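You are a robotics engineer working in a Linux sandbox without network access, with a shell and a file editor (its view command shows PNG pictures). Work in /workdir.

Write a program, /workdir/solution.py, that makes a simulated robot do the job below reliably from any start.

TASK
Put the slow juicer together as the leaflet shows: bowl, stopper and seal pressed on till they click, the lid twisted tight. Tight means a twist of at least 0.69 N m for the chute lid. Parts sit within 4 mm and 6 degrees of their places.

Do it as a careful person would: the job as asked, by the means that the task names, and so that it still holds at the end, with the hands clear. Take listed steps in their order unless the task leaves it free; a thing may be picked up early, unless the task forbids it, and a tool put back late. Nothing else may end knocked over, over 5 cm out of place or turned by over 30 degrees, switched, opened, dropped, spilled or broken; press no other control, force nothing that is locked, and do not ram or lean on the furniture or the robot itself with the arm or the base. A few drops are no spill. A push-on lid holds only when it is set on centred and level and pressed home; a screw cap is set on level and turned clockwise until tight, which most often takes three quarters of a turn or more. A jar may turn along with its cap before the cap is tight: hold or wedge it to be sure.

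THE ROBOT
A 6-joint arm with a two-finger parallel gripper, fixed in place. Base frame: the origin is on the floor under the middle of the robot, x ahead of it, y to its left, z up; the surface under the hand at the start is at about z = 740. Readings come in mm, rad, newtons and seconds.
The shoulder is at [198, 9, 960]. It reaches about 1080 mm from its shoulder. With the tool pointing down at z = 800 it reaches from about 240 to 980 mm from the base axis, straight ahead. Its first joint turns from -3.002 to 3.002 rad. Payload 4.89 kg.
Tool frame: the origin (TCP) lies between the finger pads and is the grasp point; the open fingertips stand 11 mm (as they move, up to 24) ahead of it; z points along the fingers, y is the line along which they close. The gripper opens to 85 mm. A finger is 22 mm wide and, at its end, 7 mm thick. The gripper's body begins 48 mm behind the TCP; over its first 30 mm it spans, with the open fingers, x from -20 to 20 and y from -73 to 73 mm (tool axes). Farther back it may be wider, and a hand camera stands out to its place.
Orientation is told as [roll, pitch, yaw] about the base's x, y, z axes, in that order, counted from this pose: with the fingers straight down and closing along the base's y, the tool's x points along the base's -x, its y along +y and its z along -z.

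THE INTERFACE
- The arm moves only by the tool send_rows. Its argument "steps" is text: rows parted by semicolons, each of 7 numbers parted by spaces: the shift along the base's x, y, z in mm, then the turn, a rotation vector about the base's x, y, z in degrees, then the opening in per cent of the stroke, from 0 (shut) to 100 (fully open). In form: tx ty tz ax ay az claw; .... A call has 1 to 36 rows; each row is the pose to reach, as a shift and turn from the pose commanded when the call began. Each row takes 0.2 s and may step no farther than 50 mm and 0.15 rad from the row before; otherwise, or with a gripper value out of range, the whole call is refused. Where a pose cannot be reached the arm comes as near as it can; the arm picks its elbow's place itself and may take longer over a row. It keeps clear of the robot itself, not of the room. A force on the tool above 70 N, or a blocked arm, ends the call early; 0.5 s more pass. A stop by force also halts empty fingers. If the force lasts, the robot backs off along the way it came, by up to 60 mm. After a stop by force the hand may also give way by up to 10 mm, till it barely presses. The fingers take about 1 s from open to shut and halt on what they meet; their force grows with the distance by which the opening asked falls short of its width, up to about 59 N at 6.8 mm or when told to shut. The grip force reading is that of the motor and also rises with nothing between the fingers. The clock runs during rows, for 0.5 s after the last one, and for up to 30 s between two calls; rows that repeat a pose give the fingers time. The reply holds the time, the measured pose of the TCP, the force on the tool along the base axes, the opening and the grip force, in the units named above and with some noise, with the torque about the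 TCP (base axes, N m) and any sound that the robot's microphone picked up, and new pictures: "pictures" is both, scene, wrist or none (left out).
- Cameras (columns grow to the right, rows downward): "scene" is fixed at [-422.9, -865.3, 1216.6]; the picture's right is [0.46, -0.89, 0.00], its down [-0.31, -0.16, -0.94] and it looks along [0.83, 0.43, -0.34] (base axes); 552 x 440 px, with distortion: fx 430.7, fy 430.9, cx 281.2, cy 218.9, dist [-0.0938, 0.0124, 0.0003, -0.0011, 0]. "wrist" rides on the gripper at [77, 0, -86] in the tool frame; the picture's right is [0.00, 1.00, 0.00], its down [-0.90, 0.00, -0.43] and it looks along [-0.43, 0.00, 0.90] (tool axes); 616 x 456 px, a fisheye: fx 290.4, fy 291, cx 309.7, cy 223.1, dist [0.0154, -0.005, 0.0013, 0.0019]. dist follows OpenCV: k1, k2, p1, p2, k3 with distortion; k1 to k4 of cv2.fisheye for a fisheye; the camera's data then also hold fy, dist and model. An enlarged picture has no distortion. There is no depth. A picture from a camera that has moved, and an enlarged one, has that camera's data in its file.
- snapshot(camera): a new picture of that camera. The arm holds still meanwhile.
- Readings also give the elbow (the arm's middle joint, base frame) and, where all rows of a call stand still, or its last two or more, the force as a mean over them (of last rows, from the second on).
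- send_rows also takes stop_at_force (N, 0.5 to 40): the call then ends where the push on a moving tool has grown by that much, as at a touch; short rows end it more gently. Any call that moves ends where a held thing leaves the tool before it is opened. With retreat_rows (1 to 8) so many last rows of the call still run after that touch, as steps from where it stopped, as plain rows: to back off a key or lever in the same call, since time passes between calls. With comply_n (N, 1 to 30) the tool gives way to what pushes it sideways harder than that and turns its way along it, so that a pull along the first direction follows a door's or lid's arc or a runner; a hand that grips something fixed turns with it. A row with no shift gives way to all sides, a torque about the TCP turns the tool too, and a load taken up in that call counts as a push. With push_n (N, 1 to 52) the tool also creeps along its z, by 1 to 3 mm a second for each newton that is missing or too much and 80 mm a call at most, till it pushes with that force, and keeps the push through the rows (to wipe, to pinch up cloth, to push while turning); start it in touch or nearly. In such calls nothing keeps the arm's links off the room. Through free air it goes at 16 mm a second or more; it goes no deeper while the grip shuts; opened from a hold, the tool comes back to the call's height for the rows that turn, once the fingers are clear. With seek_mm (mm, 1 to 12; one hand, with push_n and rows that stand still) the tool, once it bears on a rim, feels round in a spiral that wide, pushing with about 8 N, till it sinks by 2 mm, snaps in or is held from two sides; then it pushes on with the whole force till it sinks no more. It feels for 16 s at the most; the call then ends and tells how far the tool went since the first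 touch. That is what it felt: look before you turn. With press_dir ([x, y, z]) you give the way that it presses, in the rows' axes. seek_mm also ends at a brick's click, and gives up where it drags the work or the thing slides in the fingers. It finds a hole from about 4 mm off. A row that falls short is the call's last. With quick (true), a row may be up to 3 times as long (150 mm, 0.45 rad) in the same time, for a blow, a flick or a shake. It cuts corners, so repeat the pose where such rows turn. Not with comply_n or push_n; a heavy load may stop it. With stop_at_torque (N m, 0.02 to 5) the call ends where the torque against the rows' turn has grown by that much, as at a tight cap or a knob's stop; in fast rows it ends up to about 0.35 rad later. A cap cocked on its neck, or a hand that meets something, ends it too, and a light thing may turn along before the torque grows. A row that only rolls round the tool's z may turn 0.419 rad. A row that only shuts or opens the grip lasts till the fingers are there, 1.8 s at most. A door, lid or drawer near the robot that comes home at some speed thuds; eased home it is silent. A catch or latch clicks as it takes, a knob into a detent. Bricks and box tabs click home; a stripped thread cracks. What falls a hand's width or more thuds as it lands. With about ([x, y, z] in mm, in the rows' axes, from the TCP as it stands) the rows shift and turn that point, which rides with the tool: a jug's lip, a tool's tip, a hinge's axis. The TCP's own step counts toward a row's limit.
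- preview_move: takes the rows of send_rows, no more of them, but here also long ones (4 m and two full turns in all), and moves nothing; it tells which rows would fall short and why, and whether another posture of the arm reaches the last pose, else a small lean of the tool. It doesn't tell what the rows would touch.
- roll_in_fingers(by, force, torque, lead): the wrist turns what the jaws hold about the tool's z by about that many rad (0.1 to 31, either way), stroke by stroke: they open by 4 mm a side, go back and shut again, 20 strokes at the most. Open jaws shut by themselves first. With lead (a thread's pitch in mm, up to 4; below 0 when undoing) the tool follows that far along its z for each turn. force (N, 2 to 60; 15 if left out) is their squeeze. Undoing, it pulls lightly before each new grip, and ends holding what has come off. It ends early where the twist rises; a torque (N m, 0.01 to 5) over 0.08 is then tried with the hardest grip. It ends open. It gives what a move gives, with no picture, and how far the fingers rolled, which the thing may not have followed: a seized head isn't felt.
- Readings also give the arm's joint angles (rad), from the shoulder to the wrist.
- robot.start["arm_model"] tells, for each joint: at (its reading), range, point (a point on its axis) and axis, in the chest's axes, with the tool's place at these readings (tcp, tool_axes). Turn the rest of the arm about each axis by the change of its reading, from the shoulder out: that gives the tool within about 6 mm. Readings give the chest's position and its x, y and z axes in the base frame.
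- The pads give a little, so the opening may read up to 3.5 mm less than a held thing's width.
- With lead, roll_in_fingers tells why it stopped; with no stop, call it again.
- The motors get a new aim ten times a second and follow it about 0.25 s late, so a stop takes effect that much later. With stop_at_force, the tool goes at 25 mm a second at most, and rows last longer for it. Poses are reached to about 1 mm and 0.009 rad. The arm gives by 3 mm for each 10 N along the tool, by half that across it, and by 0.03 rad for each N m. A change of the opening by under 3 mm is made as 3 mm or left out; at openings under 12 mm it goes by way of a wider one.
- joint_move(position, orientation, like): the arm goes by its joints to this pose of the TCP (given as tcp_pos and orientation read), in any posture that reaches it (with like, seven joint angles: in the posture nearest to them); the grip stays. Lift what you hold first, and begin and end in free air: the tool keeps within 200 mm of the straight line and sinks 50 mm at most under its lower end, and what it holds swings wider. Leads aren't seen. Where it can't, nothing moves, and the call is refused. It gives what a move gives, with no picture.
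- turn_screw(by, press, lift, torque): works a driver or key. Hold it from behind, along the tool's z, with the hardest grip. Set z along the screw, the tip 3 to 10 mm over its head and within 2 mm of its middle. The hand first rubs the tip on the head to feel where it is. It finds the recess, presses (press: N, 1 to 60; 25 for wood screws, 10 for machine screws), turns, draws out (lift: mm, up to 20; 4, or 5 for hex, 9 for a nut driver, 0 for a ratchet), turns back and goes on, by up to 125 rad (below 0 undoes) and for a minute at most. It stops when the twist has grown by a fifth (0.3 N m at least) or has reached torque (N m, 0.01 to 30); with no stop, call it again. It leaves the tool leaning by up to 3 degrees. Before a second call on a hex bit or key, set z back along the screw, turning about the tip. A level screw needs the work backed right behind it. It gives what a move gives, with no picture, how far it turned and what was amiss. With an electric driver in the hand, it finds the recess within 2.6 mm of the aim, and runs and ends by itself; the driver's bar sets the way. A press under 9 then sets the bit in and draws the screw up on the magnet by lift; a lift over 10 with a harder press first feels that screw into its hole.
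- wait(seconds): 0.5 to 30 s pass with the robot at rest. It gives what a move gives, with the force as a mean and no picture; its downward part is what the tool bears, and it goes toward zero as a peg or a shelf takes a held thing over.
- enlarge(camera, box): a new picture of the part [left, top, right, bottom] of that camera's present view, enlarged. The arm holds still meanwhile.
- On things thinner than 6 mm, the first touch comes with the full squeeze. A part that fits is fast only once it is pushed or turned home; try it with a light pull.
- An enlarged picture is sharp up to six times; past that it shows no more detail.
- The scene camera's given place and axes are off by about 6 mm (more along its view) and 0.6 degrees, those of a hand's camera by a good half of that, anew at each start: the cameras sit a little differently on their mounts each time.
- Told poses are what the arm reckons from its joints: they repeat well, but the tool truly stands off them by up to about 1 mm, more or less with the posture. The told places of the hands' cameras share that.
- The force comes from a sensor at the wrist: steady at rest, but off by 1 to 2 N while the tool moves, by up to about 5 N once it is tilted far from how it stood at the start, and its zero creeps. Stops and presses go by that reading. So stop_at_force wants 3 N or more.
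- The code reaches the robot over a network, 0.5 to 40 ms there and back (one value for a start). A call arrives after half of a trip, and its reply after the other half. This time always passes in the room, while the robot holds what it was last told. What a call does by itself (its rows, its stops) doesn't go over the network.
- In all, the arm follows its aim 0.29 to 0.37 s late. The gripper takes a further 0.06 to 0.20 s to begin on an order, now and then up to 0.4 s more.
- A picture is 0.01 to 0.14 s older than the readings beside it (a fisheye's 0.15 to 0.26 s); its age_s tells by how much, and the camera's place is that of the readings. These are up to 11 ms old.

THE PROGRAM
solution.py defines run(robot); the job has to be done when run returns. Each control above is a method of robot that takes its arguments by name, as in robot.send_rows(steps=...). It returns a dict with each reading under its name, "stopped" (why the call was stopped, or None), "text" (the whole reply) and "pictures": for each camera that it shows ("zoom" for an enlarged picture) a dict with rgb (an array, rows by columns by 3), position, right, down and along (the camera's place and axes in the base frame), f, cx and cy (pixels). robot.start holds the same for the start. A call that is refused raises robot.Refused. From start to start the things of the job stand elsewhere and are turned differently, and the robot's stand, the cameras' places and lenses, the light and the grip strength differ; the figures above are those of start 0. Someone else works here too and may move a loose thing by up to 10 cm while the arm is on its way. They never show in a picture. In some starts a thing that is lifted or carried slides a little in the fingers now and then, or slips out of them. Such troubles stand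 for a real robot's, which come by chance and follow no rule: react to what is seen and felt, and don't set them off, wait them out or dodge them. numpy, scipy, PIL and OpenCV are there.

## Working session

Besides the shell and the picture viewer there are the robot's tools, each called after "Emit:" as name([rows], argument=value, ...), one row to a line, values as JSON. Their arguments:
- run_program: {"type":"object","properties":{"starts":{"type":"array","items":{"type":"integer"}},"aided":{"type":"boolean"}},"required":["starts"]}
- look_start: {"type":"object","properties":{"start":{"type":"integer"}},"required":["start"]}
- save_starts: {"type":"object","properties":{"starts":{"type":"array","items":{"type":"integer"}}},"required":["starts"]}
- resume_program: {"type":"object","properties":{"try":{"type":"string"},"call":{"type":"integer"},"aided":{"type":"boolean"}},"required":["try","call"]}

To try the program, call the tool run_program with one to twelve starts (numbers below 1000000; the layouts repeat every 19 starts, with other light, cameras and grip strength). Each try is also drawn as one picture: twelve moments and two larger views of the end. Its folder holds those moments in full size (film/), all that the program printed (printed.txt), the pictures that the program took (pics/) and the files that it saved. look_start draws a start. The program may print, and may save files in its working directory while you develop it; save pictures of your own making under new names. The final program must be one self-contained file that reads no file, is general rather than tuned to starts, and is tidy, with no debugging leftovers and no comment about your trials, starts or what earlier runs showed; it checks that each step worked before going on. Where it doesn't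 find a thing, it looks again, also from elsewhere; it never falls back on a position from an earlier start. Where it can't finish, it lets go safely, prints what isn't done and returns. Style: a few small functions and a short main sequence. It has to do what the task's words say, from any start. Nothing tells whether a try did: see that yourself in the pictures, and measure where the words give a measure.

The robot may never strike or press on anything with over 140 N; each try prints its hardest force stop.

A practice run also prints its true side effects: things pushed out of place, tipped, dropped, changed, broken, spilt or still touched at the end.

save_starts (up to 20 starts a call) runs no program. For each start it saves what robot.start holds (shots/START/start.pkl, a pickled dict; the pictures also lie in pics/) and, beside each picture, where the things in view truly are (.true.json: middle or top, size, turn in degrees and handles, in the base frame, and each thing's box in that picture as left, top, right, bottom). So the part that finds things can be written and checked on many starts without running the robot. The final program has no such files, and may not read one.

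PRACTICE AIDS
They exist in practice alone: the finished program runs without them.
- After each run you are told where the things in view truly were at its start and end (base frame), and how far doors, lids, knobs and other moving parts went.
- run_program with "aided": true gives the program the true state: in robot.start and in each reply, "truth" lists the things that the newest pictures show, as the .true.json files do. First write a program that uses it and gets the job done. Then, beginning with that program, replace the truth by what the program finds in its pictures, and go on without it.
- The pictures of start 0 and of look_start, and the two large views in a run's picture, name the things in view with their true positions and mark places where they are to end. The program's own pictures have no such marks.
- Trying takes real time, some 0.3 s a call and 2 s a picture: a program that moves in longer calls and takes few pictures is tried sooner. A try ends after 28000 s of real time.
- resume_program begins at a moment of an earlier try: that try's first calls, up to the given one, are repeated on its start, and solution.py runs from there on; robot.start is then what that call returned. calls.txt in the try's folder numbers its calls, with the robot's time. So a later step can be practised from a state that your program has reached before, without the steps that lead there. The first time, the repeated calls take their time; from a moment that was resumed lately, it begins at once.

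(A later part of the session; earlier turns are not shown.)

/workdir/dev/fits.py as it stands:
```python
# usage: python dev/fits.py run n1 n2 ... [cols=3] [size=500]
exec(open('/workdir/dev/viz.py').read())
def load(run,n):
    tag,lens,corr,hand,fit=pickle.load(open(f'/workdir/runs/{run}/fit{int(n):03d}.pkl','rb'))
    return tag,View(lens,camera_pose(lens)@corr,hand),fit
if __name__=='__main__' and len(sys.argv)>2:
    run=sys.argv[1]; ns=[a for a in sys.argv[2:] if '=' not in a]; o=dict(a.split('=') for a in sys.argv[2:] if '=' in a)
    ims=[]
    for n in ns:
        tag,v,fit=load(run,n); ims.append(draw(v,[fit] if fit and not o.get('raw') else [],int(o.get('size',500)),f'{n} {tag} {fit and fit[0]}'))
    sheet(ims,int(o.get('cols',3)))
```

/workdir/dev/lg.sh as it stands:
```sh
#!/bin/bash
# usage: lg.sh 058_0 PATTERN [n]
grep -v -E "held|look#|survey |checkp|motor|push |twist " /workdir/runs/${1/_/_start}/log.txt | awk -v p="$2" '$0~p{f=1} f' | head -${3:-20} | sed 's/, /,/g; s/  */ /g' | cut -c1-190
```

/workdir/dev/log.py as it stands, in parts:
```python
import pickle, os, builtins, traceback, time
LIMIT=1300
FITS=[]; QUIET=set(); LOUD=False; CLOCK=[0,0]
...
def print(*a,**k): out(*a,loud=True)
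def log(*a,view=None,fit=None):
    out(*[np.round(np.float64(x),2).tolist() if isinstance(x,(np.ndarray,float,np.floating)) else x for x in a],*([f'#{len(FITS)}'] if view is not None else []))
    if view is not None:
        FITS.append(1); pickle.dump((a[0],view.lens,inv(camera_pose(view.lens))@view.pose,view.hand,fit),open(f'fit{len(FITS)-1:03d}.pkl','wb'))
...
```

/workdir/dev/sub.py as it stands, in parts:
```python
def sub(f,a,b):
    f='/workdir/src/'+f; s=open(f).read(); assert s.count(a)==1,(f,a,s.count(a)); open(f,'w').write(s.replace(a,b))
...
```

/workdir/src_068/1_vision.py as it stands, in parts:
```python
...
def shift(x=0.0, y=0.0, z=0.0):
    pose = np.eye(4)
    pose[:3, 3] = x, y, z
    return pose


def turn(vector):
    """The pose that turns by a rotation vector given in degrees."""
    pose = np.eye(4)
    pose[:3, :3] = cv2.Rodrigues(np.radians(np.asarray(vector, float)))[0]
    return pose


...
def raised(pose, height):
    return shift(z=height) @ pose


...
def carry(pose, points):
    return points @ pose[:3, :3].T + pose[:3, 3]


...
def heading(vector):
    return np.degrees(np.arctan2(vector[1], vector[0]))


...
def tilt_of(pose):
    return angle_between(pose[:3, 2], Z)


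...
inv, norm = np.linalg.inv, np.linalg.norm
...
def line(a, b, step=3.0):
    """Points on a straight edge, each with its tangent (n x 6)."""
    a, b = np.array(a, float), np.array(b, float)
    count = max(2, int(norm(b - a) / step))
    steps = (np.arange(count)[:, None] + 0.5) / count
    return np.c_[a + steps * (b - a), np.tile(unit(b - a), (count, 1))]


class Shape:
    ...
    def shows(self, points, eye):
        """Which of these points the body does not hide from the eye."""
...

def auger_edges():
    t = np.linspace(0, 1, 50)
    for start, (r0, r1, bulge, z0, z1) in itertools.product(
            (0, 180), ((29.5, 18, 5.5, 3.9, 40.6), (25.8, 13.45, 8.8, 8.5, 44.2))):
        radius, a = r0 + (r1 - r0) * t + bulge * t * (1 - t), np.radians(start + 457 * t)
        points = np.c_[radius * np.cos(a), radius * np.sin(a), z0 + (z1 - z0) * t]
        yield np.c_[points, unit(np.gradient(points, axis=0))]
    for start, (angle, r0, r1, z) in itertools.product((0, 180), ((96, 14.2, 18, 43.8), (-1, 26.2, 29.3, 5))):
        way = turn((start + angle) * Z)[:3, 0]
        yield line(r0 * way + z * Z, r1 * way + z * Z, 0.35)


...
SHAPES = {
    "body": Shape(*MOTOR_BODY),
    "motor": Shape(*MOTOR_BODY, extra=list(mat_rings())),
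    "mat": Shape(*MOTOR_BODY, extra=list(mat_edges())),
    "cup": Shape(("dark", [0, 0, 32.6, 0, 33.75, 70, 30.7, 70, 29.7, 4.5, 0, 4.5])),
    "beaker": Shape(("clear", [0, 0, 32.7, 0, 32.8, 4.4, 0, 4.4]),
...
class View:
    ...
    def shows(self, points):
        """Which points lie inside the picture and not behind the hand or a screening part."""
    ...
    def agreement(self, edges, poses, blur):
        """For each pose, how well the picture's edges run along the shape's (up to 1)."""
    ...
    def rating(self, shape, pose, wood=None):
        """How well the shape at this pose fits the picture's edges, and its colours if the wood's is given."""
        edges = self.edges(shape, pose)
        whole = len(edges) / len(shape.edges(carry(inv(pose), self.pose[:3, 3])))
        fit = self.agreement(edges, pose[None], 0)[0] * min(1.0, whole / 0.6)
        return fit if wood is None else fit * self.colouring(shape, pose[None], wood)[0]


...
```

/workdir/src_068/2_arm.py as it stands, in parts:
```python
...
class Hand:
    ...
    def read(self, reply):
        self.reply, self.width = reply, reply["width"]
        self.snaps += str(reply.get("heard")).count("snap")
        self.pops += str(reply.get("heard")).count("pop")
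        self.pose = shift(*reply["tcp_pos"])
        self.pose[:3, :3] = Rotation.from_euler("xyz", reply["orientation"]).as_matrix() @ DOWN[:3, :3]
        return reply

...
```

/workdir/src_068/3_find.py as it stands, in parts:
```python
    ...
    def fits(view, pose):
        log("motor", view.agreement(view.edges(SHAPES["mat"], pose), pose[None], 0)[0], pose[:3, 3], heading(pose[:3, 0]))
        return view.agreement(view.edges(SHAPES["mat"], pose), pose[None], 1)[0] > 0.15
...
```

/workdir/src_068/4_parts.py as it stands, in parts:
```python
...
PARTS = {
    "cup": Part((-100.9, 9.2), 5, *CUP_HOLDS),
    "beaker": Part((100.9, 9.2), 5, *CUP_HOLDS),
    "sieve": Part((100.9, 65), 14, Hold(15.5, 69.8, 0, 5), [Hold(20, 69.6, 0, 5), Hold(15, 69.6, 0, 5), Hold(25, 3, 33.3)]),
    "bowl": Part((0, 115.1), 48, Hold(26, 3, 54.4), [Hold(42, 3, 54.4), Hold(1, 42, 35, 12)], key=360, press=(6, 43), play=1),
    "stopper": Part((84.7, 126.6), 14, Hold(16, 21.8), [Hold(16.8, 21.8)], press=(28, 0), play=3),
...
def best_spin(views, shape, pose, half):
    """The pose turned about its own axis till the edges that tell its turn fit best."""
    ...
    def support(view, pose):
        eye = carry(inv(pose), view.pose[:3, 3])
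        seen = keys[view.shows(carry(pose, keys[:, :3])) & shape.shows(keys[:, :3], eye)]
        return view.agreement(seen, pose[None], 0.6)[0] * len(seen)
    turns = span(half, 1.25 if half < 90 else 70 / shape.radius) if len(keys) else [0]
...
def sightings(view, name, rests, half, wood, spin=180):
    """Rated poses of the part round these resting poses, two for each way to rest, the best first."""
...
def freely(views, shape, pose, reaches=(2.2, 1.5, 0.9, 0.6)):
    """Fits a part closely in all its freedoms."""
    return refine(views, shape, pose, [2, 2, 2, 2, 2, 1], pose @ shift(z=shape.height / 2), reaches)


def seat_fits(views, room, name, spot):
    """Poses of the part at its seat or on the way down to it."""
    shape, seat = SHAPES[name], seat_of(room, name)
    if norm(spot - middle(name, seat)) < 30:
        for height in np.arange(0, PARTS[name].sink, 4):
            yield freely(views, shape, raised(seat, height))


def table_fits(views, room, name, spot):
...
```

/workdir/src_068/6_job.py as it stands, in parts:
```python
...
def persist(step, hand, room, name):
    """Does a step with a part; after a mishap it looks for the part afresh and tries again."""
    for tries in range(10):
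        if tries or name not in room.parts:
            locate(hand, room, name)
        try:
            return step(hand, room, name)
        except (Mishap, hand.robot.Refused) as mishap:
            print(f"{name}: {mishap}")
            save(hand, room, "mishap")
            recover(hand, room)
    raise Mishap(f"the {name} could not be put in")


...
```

```bash
cd /workdir && cat dev/mf.py | head -40; python3 dev/mf.py 069_223:109 110 111 113 114 116 117 118 size=330 cols=4; dev/lg.sh 069_223 "DROP basket" 24
```

```text
# usage: python dev/mf.py run:n run:n ... [cols=] [size=] [raw=1]; n may be a film index like f11
exec(open('/workdir/dev/fits.py').read().split("if __name__")[0])
o=dict(a.split('=') for a in sys.argv[1:] if '=' in a); S=int(o.get('size',400)); ims=[]; run=None
for a in sys.argv[1:]:
    if '=' in a: continue
    if ':' in a: run,a=a.split(':'); run=run.replace('_','_start')
    if a[0]=='f':
        im=cv2.imread(sorted(glob.glob(f'/workdir/runs/{run}/film/*.png'))[int(a[1:])]); h,w=im.shape[:2]; im=cv2.resize(im[:,(w-h)//2:(w+h)//2],(S,S),interpolation=cv2.INTER_AREA); ims.append(im); continue
    tag,v,fit=load(run,a); ims.append(draw(v,[fit] if fit and not o.get('raw') else [],S,f'{run} {a} {tag} {fit and fit[0]}'))
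sheet(ims,int(o.get('cols',3)))
 344 701.1 DROP basket [67,112,162]
 345 702.4 ! send_rows {'heard': 'thud'} [539.8,-624.1,987.9]
 346 703.9 basket: -
 353 725.6 look basket tumbled_fits [0.15,0.14,0.14] [35.39,104.09,40.34] 82.14 #90
 355 760.7 wide basket 0.71 [-14.21,173.41,40.45] #92
 359 772.2 look basket table_fits [0.68,0.66,0.18] [-13.8,174.11,40.45] 79.93 #93
 359 772.2 turning basket 19.02 [12,73,0,8] [-4.97,23.31,-193.01] [19.83,-54.47,-160.0] 79.93 0.0 [-83.22,-49.54,-3.95]
 362 790.6 see basket 0.62 [-0.13,0.13,0.0] 0.23 #95
 365 796.3 see basket 0.55 [-0.25,-3.4,0.0] 0.55 #96
 369 800.5 gripped basket 0.69 [-0.08,-0.46,0.0] [-0.27,0.24,-0.66] 78.4 51.2 #97
 371 803.1 gauge basket 0.69 0.69 0.75 [0.0,0.0,0.0] [0.0,-0.0,0.0] 78.4 #98
 373 809.9 gauge basket 0.69 0.69 0.79 [0.0,-0.0,0.0] [0.0,0.0,-0.0] 78.4 #99
 377 815.3 lowered [0.07,-0.84,-0.11] [1.6,0.8,-0.1] True
 383 829.0 look basket table_fits [0.9,0.9,0.87] [80.15,151.7,36.5] 0.0 #100
 383 829.0 plan basket 4.49 [-0.0,-0.0,-74.97] [-0.0,-0.0,-59.82]
 385 837.2 see basket 0.76 [-0.19,0.18,0.0] 0.0 #102
 391 846.1 see basket 0.72 [-0.02,0.89,0.0] 2.57 #103
 394 849.4 gripped basket 0.76 [0.21,0.89,0.0] [0.0,-0.0,-0.0] 4.4 48.5 #104
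 396 851.2 gauge basket 0.76 0.76 0.69 [-0.0,0.0,-0.0] [-0.0,0.0,-0.0] 4.4 #105
 398 856.8 gauge basket 0.76 0.76 0.65 [0.0,-0.0,-0.0] [-0.0,-0.0,0.0] 4.4 #106
 400 864.0 lowered [-0.19,-0.79,0.19] [0.1,0.7,0.9] True
 406 875.1 look basket seat_fits [0.85,0.85,0.45] [0.54,0.92,158.41] 0.46 #107
 406 875.1 plan auger 1.04 [-0.0,-0.0,-35.03] [-0.0,-0.0,-74.82]
 408 886.3 see auger 0.51 [-1.63,0.31,0.0] 7.93 #109
```

View /workdir/pics/g.png

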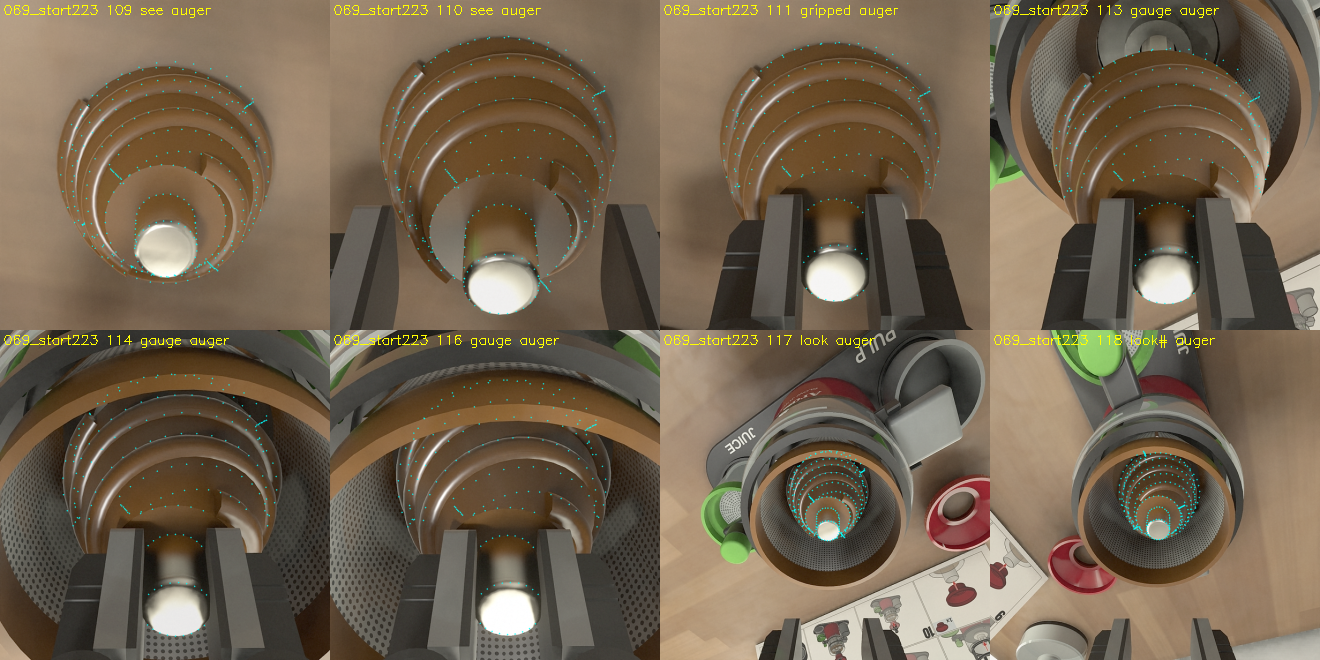

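```bash
cd /workdir && cat dev/fits.py | head -30; ls runs | sed 's/_start.*//' | sort -u | tr '\n' ' '; du -sh runs
```

```text
# usage: python dev/fits.py run n1 n2 ... [cols=3] [size=500]
exec(open('/workdir/dev/viz.py').read())
def load(run,n):
    tag,lens,corr,hand,fit=pickle.load(open(f'/workdir/runs/{run}/fit{int(n):03d}.pkl','rb'))
    return tag,View(lens,camera_pose(lens)@corr,hand),fit
if __name__=='__main__' and len(sys.argv)>2:
    run=sys.argv[1]; ns=[a for a in sys.argv[2:] if '=' not in a]; o=dict(a.split('=') for a in sys.argv[2:] if '=' in a)
    ims=[]
    for n in ns:
        tag,v,fit=load(run,n); ims.append(draw(v,[fit] if fit and not o.get('raw') else [],int(o.get('size',500)),f'{n} {tag} {fit and fit[0]}'))
    sheet(ims,int(o.get('cols',3)))
001 003 004 005 006 007 008 009 010 011 012 013 014 015 016 017 018 019 020 021 022 023 024 025 026 027 028 029 030 031 032 033 034 035 036 037 038 039 040 041 042 043 044 045 046 047 048 049 050 051 052 053 054 055 056 057 058 059 060 061 062 063 064 065 066 067 068 069 24G	runs
```

```bash
cd /workdir && df -h . | tail -1; cat > dev/t30.py <<'E'
exec(open('/workdir/dev/fits.py').read().split("if __name__")[0])
import re
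def support(view,shape,pose,blur=0.6,keys=None):
    keys = shape.rims[len(shape.round.rims):] if keys is None else keys
    eye = carry(inv(pose), view.pose[:3, 3])
    seen = keys[view.shows(carry(pose, keys[:, :3])) & shape.shows(keys[:, :3], eye)]
    return view.agreement(seen, pose[None], blur)[0] * len(seen)
sh=SHAPES['auger']; A=np.arange(-90,90,2.5)
data=[]
for run in sorted(glob.glob('/workdir/runs/06[89]_*')+glob.glob('/workdir/runs/05[45]_*')+glob.glob('/workdir/runs/065_*')):
    L=open(run+'/log.txt').read().split('\n'); r=run.split('/')[-1]; o=[]
    sv=[l.split()[4] for l in L if 'survey auger' in l]
    for l in L:
        m=re.search(r' (see|look) auger .*#(\d+)$',l)
        if not m: continue
        ns=[int(m[2])]+([int(m[2])+1] if m[1]=='look' else [])
        vs=[load(r,n) for n in ns]; pose=vs[0][2][1]
        if tilt_of(pose)>10 or max(v[1].rating(sh,pose) for v in vs)<.25: continue
        data.append((r,m[1],ns))
        s=np.array([sum(support(v[1],sh,pose@turn(a*Z)) for v in vs) for a in A]); k=s.argmax()
        other=s[np.abs((A-A[k]+90)%180-90)>15].max()
        o.append(f"{m[1][0]}{A[k]:+.0f}/{other/s[k]:.2f}")
    print(r,sv,*o,flush=True)
pickle.dump(data,open('/workdir/dev/auger_views.pkl','wb'))
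E
time python3 dev/t30.py
```

```text
/dev/vda        252G   25G   57G  31% /
054_start38 ['0.54'] s+0/0.78 s-2/0.78 l+0/0.87
054_start39 ['0.68'] s+0/0.77 s+0/0.78 l+0/0.80
054_start43 ['0.6'] s+0/0.79 s+0/0.71 l-2/0.82
054_start47 ['0.69'] s+0/0.80 s+0/0.72 l+0/0.85
054_start48 ['0.63'] s+0/0.84 s+0/0.77 l+0/0.86
054_start49 ['0.73']
054_start51 ['0.62'] s+2/0.77 s+0/0.77 l+0/0.82
054_start52 ['0.6'] s-58/0.80 s-72/0.72 l-70/0.79
054_start54 ['0.59'] s+2/0.81 s+2/0.83 l+0/0.80
054_start55 ['0.66'] s-68/0.82 s-65/0.90 l-68/0.82
055_start40 ['0.65'] s+0/0.81 s+0/0.77 l+0/0.77
055_start42 ['0.59'] s+0/0.72 s+0/0.80 l+0/0.86
055_start49 ['0.77'] s+0/0.80 s+0/0.76 l+0/0.82
055_start50 ['0.65'] s-70/0.86 s-80/0.74 l-72/0.80
055_start51 ['0.63'] s+0/0.76 s+0/0.76 l+0/0.81
055_start53 ['0.63'] s+0/0.78 s+0/0.74 l+0/0.81
055_start54 ['0.66'] s+0/0.77 s+2/0.80 l+0/0.79
055_start56 ['0.56'] s+0/0.81 s+0/0.81 l+0/0.82
065_start1 ['0.67']
065_start13 ['0.71'] s+0/0.85 s+0/0.81 l+0/0.82 s+0/0.80 s+0/0.77 l+0/0.82
065_start190 ['0.59'] s+0/0.85 s+2/0.82 l+0/0.86
065_start200 ['0.6'] s+0/0.85 s+10/0.80 l+0/0.82 s+0/0.85 s+0/0.76 l+0/0.80
065_start201 ['0.79'] s+2/0.82 s+0/0.78 l-5/0.77 s+0/0.79 s+0/0.79 l+0/0.84
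065_start204 ['0.65'] s-58/0.81 s-68/0.91 l-58/0.87
065_start209 ['0.61']
065_start35 ['0.63']
068_start57 ['0.56'] s+0/0.85 s+0/0.79 l+0/0.83
068_start58 ['0.7'] s+0/0.81 s+0/0.77 l-2/0.82
068_start59 ['0.7'] s+0/0.87 s+0/0.77 l+0/0.80
068_start60 ['0.61'] s+0/0.76 s+2/0.74 l+0/0.67 s+0/0.79 s+0/0.73 l+0/0.84
068_start61 ['0.62'] s+0/0.85 s+0/0.76 l+0/0.84
068_start62 ['0.65'] s+0/0.81 s+0/0.71 l+0/0.81
068_start63 ['0.58'] s+0/0.77 l+0/0.88 s+0/0.79 s+0/0.72 l+0/0.80
068_start64 ['0.6'] s+0/0.77 s+2/0.80 l+0/0.72 s+0/0.81 s-2/0.77 l+0/0.86
068_start65 ['0.72'] s+0/0.81 s+0/0.77 l+0/0.84
068_start66 ['0.68'] s+0/0.77 s+0/0.74 l+0/0.84
068_start67 ['0.65'] s+2/0.85 s+5/0.85 l+0/0.85
068_start68 ['0.8'] s+2/0.81 s+0/0.78 l+0/0.82
069_start1 ['0.59'] s+0/0.85 s+0/0.79 l+0/0.83
069_start209 ['0.62'] s+0/0.82 s+2/0.83 l+0/0.84
069_start219 ['0.57'] s+0/0.85 s+0/0.80 l+0/0.82
069_start220 ['0.74'] s+0/0.84 s+5/0.74 l+0/0.77 s+0/0.80 s+2/0.72 l+0/0.84
069_start222 ['0.71']
069_start223 ['0.65'] s-78/0.80 s-78/0.75 l-70/0.80
real	0m20.709s
user	0m19.935s
sys	0m0.384s
```

```bash
cd /workdir; for r in 054_52 054_55 055_50 065_204 068_58; do echo == $r; dev/lg.sh $r "plan auger" 16 | grep -E "lowered|felt|look auger"; done; python3 dev/mf.py 069_223:107 108 113 size=440 cols=3 raw=1
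```

```text
== 054_52
 393 787.2 lowered [-0.2,0.04,20.4] [0.3,0.3,-0.2] True
 395 793.4 felt [-2.16,-2.47,12.82] [1.1,-0.8,-1.0] [-0.06,0.06,0.04]
 399 804.6 lowered [-0.15,-0.29,0.71] [0.1,0.0,-0.1] True
 405 815.1 look auger seat_fits [0.44,0.43,0.24,0.2] [-0.23,-0.41,-0.01] [466.67,-508.66,905.58] 0.84 #104
== 054_55
 324 663.9 lowered [0.64,0.18,0.5] [1.1,-0.6,0.5] True
 330 674.5 look auger seat_fits [0.48,0.46,0.34,0.23] [-0.15,-0.67,-0.29] [430.75,-473.74,905.3] 1.09 #86
 350 710.8 lowered [-0.4,0.09,2.3] [1.1,-0.5,0.2] True
== 055_50
 345 666.5 lowered [-0.31,-0.51,15.11] [0.5,1.0,-1.3] True
 347 670.7 felt [-0.22,-0.57,0.3] [0.3,1.2,-0.7] [-0.2,-0.01,0.01]
 353 682.9 look auger seat_fits [0.52,0.46,0.29,0.23] [0.85,-0.7,0.25] [501.38,-474.62,905.84] 1.41 #90
== 065_204
 490 1109.1 lowered [-0.11,0.01,0.4] [1.0,-1.3,-0.2] True
 496 1119.7 look auger seat_fits [0.5,0.44,0.3] [-0.29,0.04,164.8] 1.96 #134
== 068_58
 357 695.3 lowered [-0.22,0.01,2.1] [-0.3,0.4,0.8] True
 363 706.0 look auger seat_fits [0.59,0.57,0.33] [0.36,0.54,166.32] 0.51 #88
 382 741.3 lowered [0.06,-0.19,4.43] [-0.1,1.1,-0.8] False
```

View /workdir/pics/g.png

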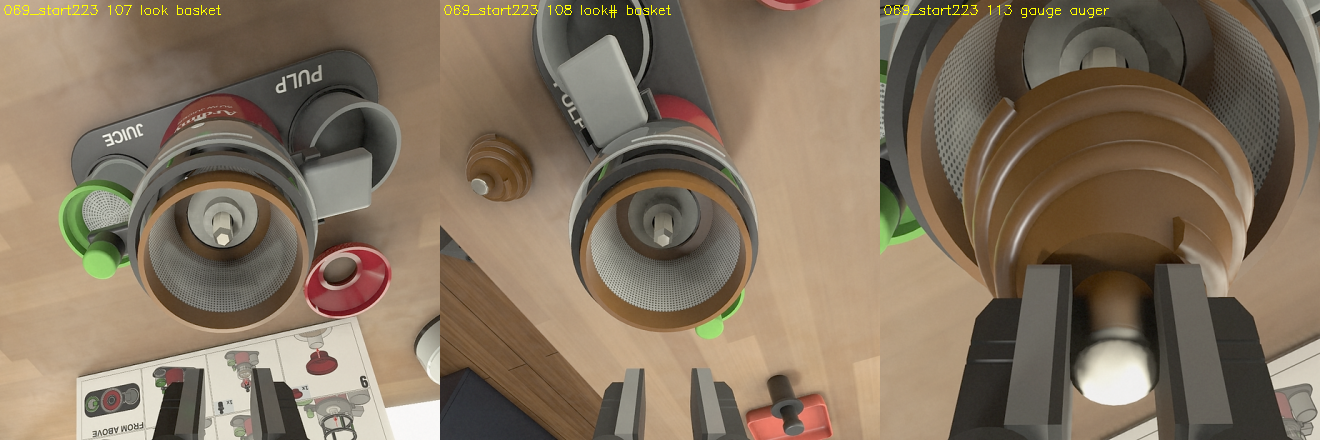

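```bash
cd /workdir && cat > dev/t31.py <<'E'
exec(open('/workdir/dev/fits.py').read().split("if __name__")[0])
sh=SHAPES['auger']; A=np.arange(-90,90,2.5)
data=pickle.load(open('/workdir/dev/auger_views.pkl','rb'))
groups=list(auger_edges())   # 0..3 helices (start0 low, start0 high, start180 low, high), 4..7 ends
G={'lo':np.vstack(groups[0:4:2]),'hi':np.vstack(groups[1:4:2]),'top':np.vstack(groups[4:8:2]),'bot':np.vstack(groups[5:8:2])}
print({k:len(v) for k,v in G.items()})
def support(view,pose,keys,blur):
    eye = carry(inv(pose), view.pose[:3, 3])
    seen = keys[view.shows(carry(pose, keys[:, :3])) & sh.shows(keys[:, :3], eye)]
    if len(seen)==0: return 0
    seen=np.vstack([seen]*12) if len(seen)<12 else seen
    n=len(keys[view.shows(carry(pose, keys[:, :3])) & sh.shows(keys[:, :3], eye)])
    return view.agreement(seen, pose[None], blur)[0] * n
R=[]
for r,kind,ns in data:
    vs=[load(r,n) for n in ns]; pose=vs[0][2][1]
    R.append((r,kind,ns,{(k,b):np.array([sum(support(v[1],pose@turn(a*Z),g,b) for v in vs) for a in A]) for k,g in G.items() for b in (0.3,0.6)}))
pickle.dump(R,open('/workdir/dev/auger_scores.pkl','wb'))
E
time python3 dev/t31.py; cat > dev/t32.py <<'E'
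import pickle,numpy as np,itertools
R=pickle.load(open('/workdir/dev/auger_scores.pkl','rb')); A=np.arange(-90,90,2.5)
bad={'054_start52':-70,'054_start55':-67,'055_start50':-72,'065_start204':-58,'069_start223':-72}
for b in (.3,.6):
  for wl,wh,wt,wb in [(1,1,1,1),(1,1,2,2),(1,1,3,3),(1,1,5,5),(1,1,3,1),(1,1,5,1),(0,1,1,1),(1,0,1,1),(0,0,1,1),(1,1,0,0),(0,1,2,2)]:
    o=[]
    for kind in('see','look'):
        m=[];e=[]
        for r,k,ns,S in R:
            if k!=kind: continue
            s=wl*S['lo',b]+wh*S['hi',b]+wt*S['top',b]+wb*S['bot',b]; d=(A-bad.get(r,0)+90)%180-90
            near=np.abs(d)<=15; m.append(s[~near].max()/s[near].max()); e.append(d[near][s[near].argmax()])
        o+= [kind,np.round(np.percentile(m,[50,90,100]),2),'err',np.round(np.std(e),1),np.abs(e).max()]
    print(b,(wl,wh,wt,wb),*o)
E
python3 dev/t32.py
```

```text
{'lo': 100, 'hi': 100, 'top': 20, 'bot': 16}
0.3 (1, 1, 1, 1) see [0.68 0.77 1.01] err 2.5 12.0 look [0.75 0.81 0.89] err 0.9 5.0
0.3 (1, 1, 2, 2) see [0.6  0.69 0.91] err 2.4 12.5 look [0.64 0.73 0.82] err 0.9 5.0
0.3 (1, 1, 3, 3) see [0.53 0.61 0.9 ] err 2.6 12.5 look [0.54 0.67 0.75] err 0.9 5.0
0.3 (1, 1, 5, 5) see [0.42 0.51 1.09] err 2.9 15.0 look [0.35 0.58 0.63] err 0.9 5.0
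0.3 (1, 1, 3, 1) see [0.57 0.63 0.82] err 2.5 10.5 look [0.58 0.66 0.75] err 0.9 5.0
0.3 (1, 1, 5, 1) see [0.49 0.55 0.81] err 2.6 10.5 look [0.46 0.56 0.68] err 0.9 5.0
0.3 (0, 1, 1, 1) see [0.64 0.71 0.92] err 2.7 12.5 look [0.69 0.8  0.94] err 0.6 2.5
0.3 (1, 0, 1, 1) see [0.74 0.86 1.12] err 3.0 12.5 look [0.73 0.84 0.92] err 0.9 5.0
0.3 (0, 0, 1, 1) see [ -0.65   5.14 371.96] err 3.7 15.0 look [  1.43   6.81 206.24] err 0.9 5.0
0.3 (1, 1, 0, 0) see [0.76 0.87 1.02] err 2.9 14.5 look [0.88 0.92 0.98] err 3.0 7.5
0.3 (0, 1, 2, 2) see [0.52 0.62 1.01] err 3.0 15.0 look [0.49 0.71 0.79] err 0.9 5.0
0.6 (1, 1, 1, 1) see [0.79 0.85 0.96] err 2.7 12.5 look [0.82 0.86 0.89] err 0.8 2.5
0.6 (1, 1, 2, 2) see [0.73 0.79 0.97] err 3.0 15.0 look [0.74 0.81 0.84] err 1.0 5.0
0.6 (1, 1, 3, 3) see [0.67 0.76 1.  ] err 2.9 15.0 look [0.64 0.74 0.81] err 1.0 5.0
0.6 (1, 1, 5, 5) see [0.54 0.71 1.05] err 3.4 15.0 look [0.44 0.63 0.77] err 1.0 5.0
0.6 (1, 1, 3, 1) see [0.7  0.76 0.94] err 2.8 12.5 look [0.67 0.74 0.81] err 1.0 5.0
0.6 (1, 1, 5, 1) see [0.63 0.73 0.95] err 2.8 12.5 look [0.53 0.63 0.75] err 1.0 5.0
0.6 (0, 1, 1, 1) see [0.77 0.87 0.98] err 4.0 15.0 look [0.79 0.9  0.93] err 0.9 2.5
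0.6 (1, 0, 1, 1) see [0.85 0.96 1.09] err 3.8 15.0 look [0.77 0.87 0.93] err 1.0 5.0
0.6 (0, 0, 1, 1) see [  1.73   5.04 160.86] err 4.8 15.0 look [ 1.39  5.99 23.57] err 1.1 5.0
0.6 (1, 1, 0, 0) see [0.87 0.94 1.01] err 3.3 14.5 look [0.92 0.95 0.97] err 3.0 7.5
0.6 (0, 1, 2, 2) see [0.64 0.8  1.03] err 4.1 15.0 look [0.6  0.81 0.95] err 0.9 2.5
real	1m20.443s
user	1m20.239s
sys	0m0.368s
```

```bash
cd /workdir && cat dev/sub.py | head -20; head -12 dev/viz.py | cut -c1-200; cat > dev/t33.py <<'E'
import sys
exec(open('/workdir/dev/fits.py').read().split("if __name__")[0])
data=pickle.load(open('/workdir/dev/auger_views.pkl','rb'))
bad={'054_start52':-70,'054_start55':-67,'055_start50':-72,'065_start204':-58,'069_start223':-72}
import re
rng=np.random.default_rng(0); sh=SHAPES['auger']; E={'see':[],'look':[]}
for r,kind,ns in data:
    ck=sorted(glob.glob(f'/workdir/runs/{r}/ck_*.pkl'))[0]; wood=pickle.load(open(ck,'rb'))[1]['wood']
    vs=[load(r,n) for n in ns]; pose=vs[0][2][1]; views=[v[1] for v in vs]
    start=shift(*rng.normal(0,1.5,2),0)@pose@turn(rng.uniform(0,360)*Z)
    if kind=='see': rating,seen=sightings(views[0],'auger',[start],14,wood)[0]
    else:
        seen=freely(views,sh,best_spin(views,sh,freely(views,sh.round,start),180)); rating=np.mean([v.rating(sh,seen,wood) for v in views])
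    d=(heading((inv(pose)@seen)[:3,0])-bad.get(r,0)+90)%180-90
    E[kind].append((d,rating))
    if abs(d)>4: print(r,kind,ns,round(d,1),round(rating,2),(seen-pose)[:3,3].round(1))
for k,v in E.items(): v=np.array(v); print(k,len(v),'median err',np.median(np.abs(v[:,0])).round(2),'ratings',np.percentile(v[:,1],[0,10,50,90]).round(2))
E
python3 dev/t33.py
```

```text
def sub(f,a,b):
    f='/workdir/src/'+f; s=open(f).read(); assert s.count(a)==1,(f,a,s.count(a)); open(f,'w').write(s.replace(a,b))
def between(f,a,b,new):
    f='/workdir/src/'+f; s=open(f).read(); assert s.count(a)==1,(f,a,s.count(a)); i=s.index(a); j=s.index(b,i+1) if b else len(s); open(f,'w').write(s[:i]+new+s[j:])
import sys,pickle,json,glob,time,os; sys.path.insert(0,'/workdir')
import numpy as np,cv2
exec(''.join(open(f).read() for f in sorted(glob.glob('/workdir/src/[1-9]*.py'))))
def draw(view,items,size=None,text=None,rot=False):
    im=(255*(view.lens['rgb']/255.)**.7).astype(np.uint8)[:,:,::-1].copy()
    for name,pose in items:
        e=view.edges(SHAPES[name],pose)
        for u in view.pixels(carry(pose,e[:,:3])): cv2.circle(im,np.int32(u.round()),1,(255,255,0),-1)
    if rot: im=im[::-1,::-1].copy()
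    if size: im=cv2.resize(im,(size,size),interpolation=cv2.INTER_AREA)
    if text: cv2.putText(im,text,(3,14),0,.45,(0,255,255),1)
    return im
054_start39 see [80] 4.9 0.53 [ 0.2 -0.1  0. ]
054_start52 see [97] 10.5 0.61 [ 0.1 -0.1  0. ]
055_start50 see [85] -9.9 0.67 [ 0.1 -0.1  0. ]
055_start54 look [90, 91] 55.8 0.45 [-2.3  2.4 -0.3]
065_start200 see [106] 9.3 0.56 [ 0.1 -0.1  0. ]
065_start201 look [102, 103] -5.1 0.57 [ 0.5 -0.8 -0.1]
065_start201 see [105] 5.4 0.38 [ 0.4 -0.4  0. ]
065_start201 look [109, 110] -42.9 0.31 [ 0.2  4.8 -0.1]
065_start204 see [130] -11.0 0.69 [ 0.1 -0.3  0. ]
065_start204 look [134, 135] 12.7 0.35 [ 3.4 -0.6  0.6]
068_start58 look [88, 89] -53.2 0.28 [-0.3 -4.4 -1.9]
068_start59 look [85, 86] 30.9 0.33 [-0.1  3.2 -0. ]
068_start67 see [88] 7.6 0.48 [ 0.2 -0.1  0. ]
068_start68 look [92, 93] -44.9 0.32 [-1.3  1.7  0.8]
069_start1 look [116, 117] 33.5 0.5 [ 2.1 -2.9 -0.3]
069_start220 see [101] 4.2 0.53 [ 0.1 -0.1  0. ]
069_start223 see [109] -5.6 0.74 [ 0.1 -0.2  0. ]
069_start223 see [110] -5.9 0.66 [ 0.1 -0.1  0. ]
see 91 median err 0.13 ratings [0.38 0.52 0.64 0.71]
look 46 median err 0.28 ratings [0.28 0.38 0.57 0.63]
```

```bash
cd /workdir && python3 - <<'E'
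exec(open('dev/sub.py').read())
sub('1_vision.py','''    for start, (angle, r0, r1, z) in itertools.product((0, 180), ((96, 14.2, 18, 43.8), (-1, 26.2, 29.3, 5))):
        way = turn((start + angle) * Z)[:3, 0]
        yield line(r0 * way + z * Z, r1 * way + z * Z, 0.35)
''','''    for start, (angle, r0, r1, z, step) in itertools.product(
            (0, 180), ((96, 14.2, 18, 43.8, 0.09), (-1, 26.2, 29.3, 5, 0.2))):
        way = turn((start + angle) * Z)[:3, 0]
        yield line(r0 * way + z * Z, r1 * way + z * Z, step)
''')
sub('1_vision.py','''def auger_edges():
''','''def auger_edges():
    """Its two flights; their ends tell its turn best and get the most points."""
''')
sub('4_parts.py','return view.agreement(seen, pose[None], 0.6)[0] * len(seen)','return view.agreement(seen, pose[None], shape.radius / 90)[0] * len(seen)')
E
sed -i "s/seen=freely(views,sh,best_spin(views,sh,freely(views,sh.round,start),180))/seen=freely(views,sh,best_spin(views,sh,freely(views,sh,shift(*rng.normal(0,.4,3))@pose@turn(rng.uniform(0,360)*Z)),180))/" dev/t33.py; python3 dev/t33.py
```

```text
054_start52 see [97] 10.5 0.53 [ 0.1 -0.1  0. ]
054_start52 see [98] -5.1 0.46 [ 0.1 -0.1  0. ]
055_start40 see [82] 15.4 0.38 [-0.   0.1  0. ]
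055_start50 see [85] -10.2 0.6 [ 0.1 -0.1  0. ]
065_start200 see [106] 9.5 0.51 [ 0.1 -0.1  0. ]
065_start204 see [130] -11.1 0.66 [ 0.1 -0.3  0. ]
068_start67 see [88] 5.7 0.47 [ 0.2 -0.   0. ]
069_start220 see [101] 4.4 0.52 [ 0.1 -0.1  0. ]
069_start223 see [109] -6.5 0.62 [ 0.1 -0.1  0. ]
069_start223 see [110] -5.8 0.59 [ 0.1 -0.1  0. ]
see 91 median err 0.16 ratings [0.38 0.49 0.58 0.65]
look 46 median err 0.29 ratings [0.38 0.44 0.51 0.58]
```

```bash
cd /workdir && python3 dev/mf.py 055_40:81 82 068_67:87 88 069_220:100 101 065_200:105 106 size=330 cols=4
```

```text
(no output)
```

View /workdir/pics/g.png

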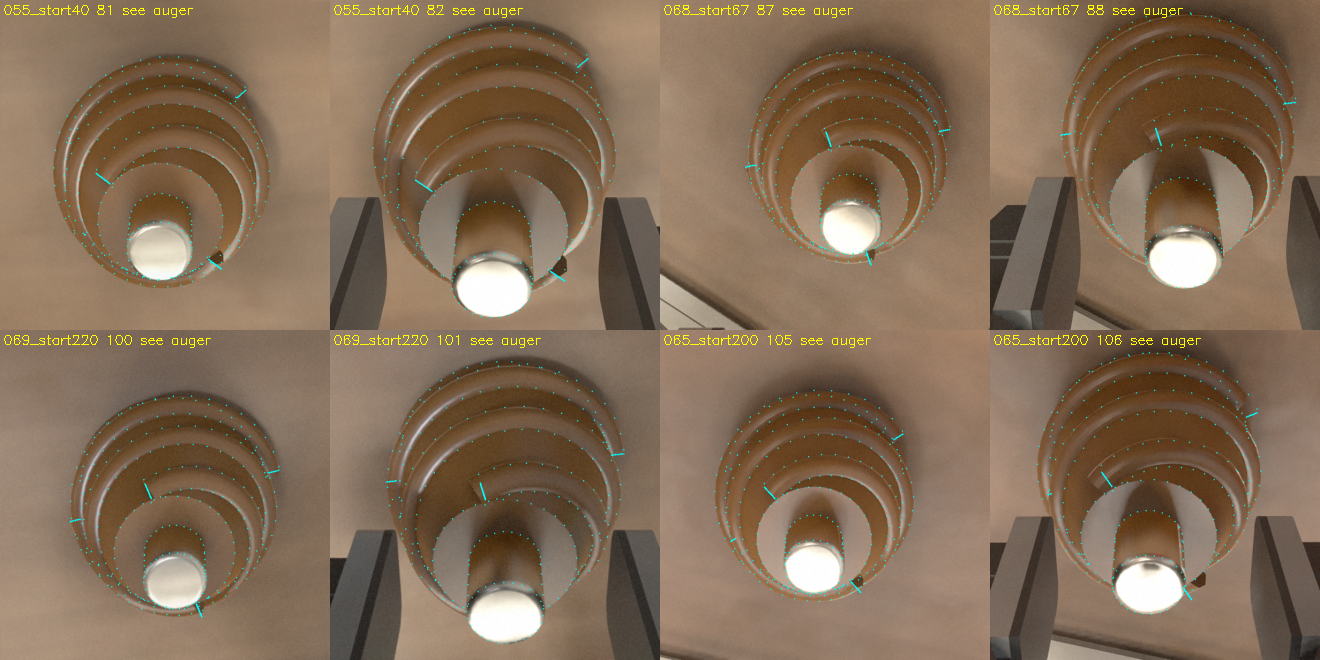

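```bash
cd /workdir && python3 - <<'E'
exec(open('dev/sub.py').read())
sub('4_parts.py','''    """Poses of the part at its seat or on the way down to it."""''','''    """Poses of the part on the way down to its seat, or at its seat in any turn."""''')
sub('4_parts.py','''            yield freely(views, shape, raised(seat, height))
''','''            yield freely(views, shape, raised(seat, height))
        yield freely(views, shape, best_spin(views, shape, freely(views, shape, seat), 180))
''')
sub('6_job.py','''    """Does a step with a part; after a mishap it looks for the part afresh and tries again."""
    for tries in range(10):
        if tries or name not in room.parts:
''','''    """Does a step with a part; it looks afresh after a mishap, and first of all where the part's turn matters."""
    for tries in range(10):
        if tries or name not in room.parts or (PARTS[name].key and step is install):
''')
E
sed -i 's/^LIMIT=1300/LIMIT=900/' dev/log.py; ./build.sh dev/log.py dev/e3.py
```

```text
(no output)
```

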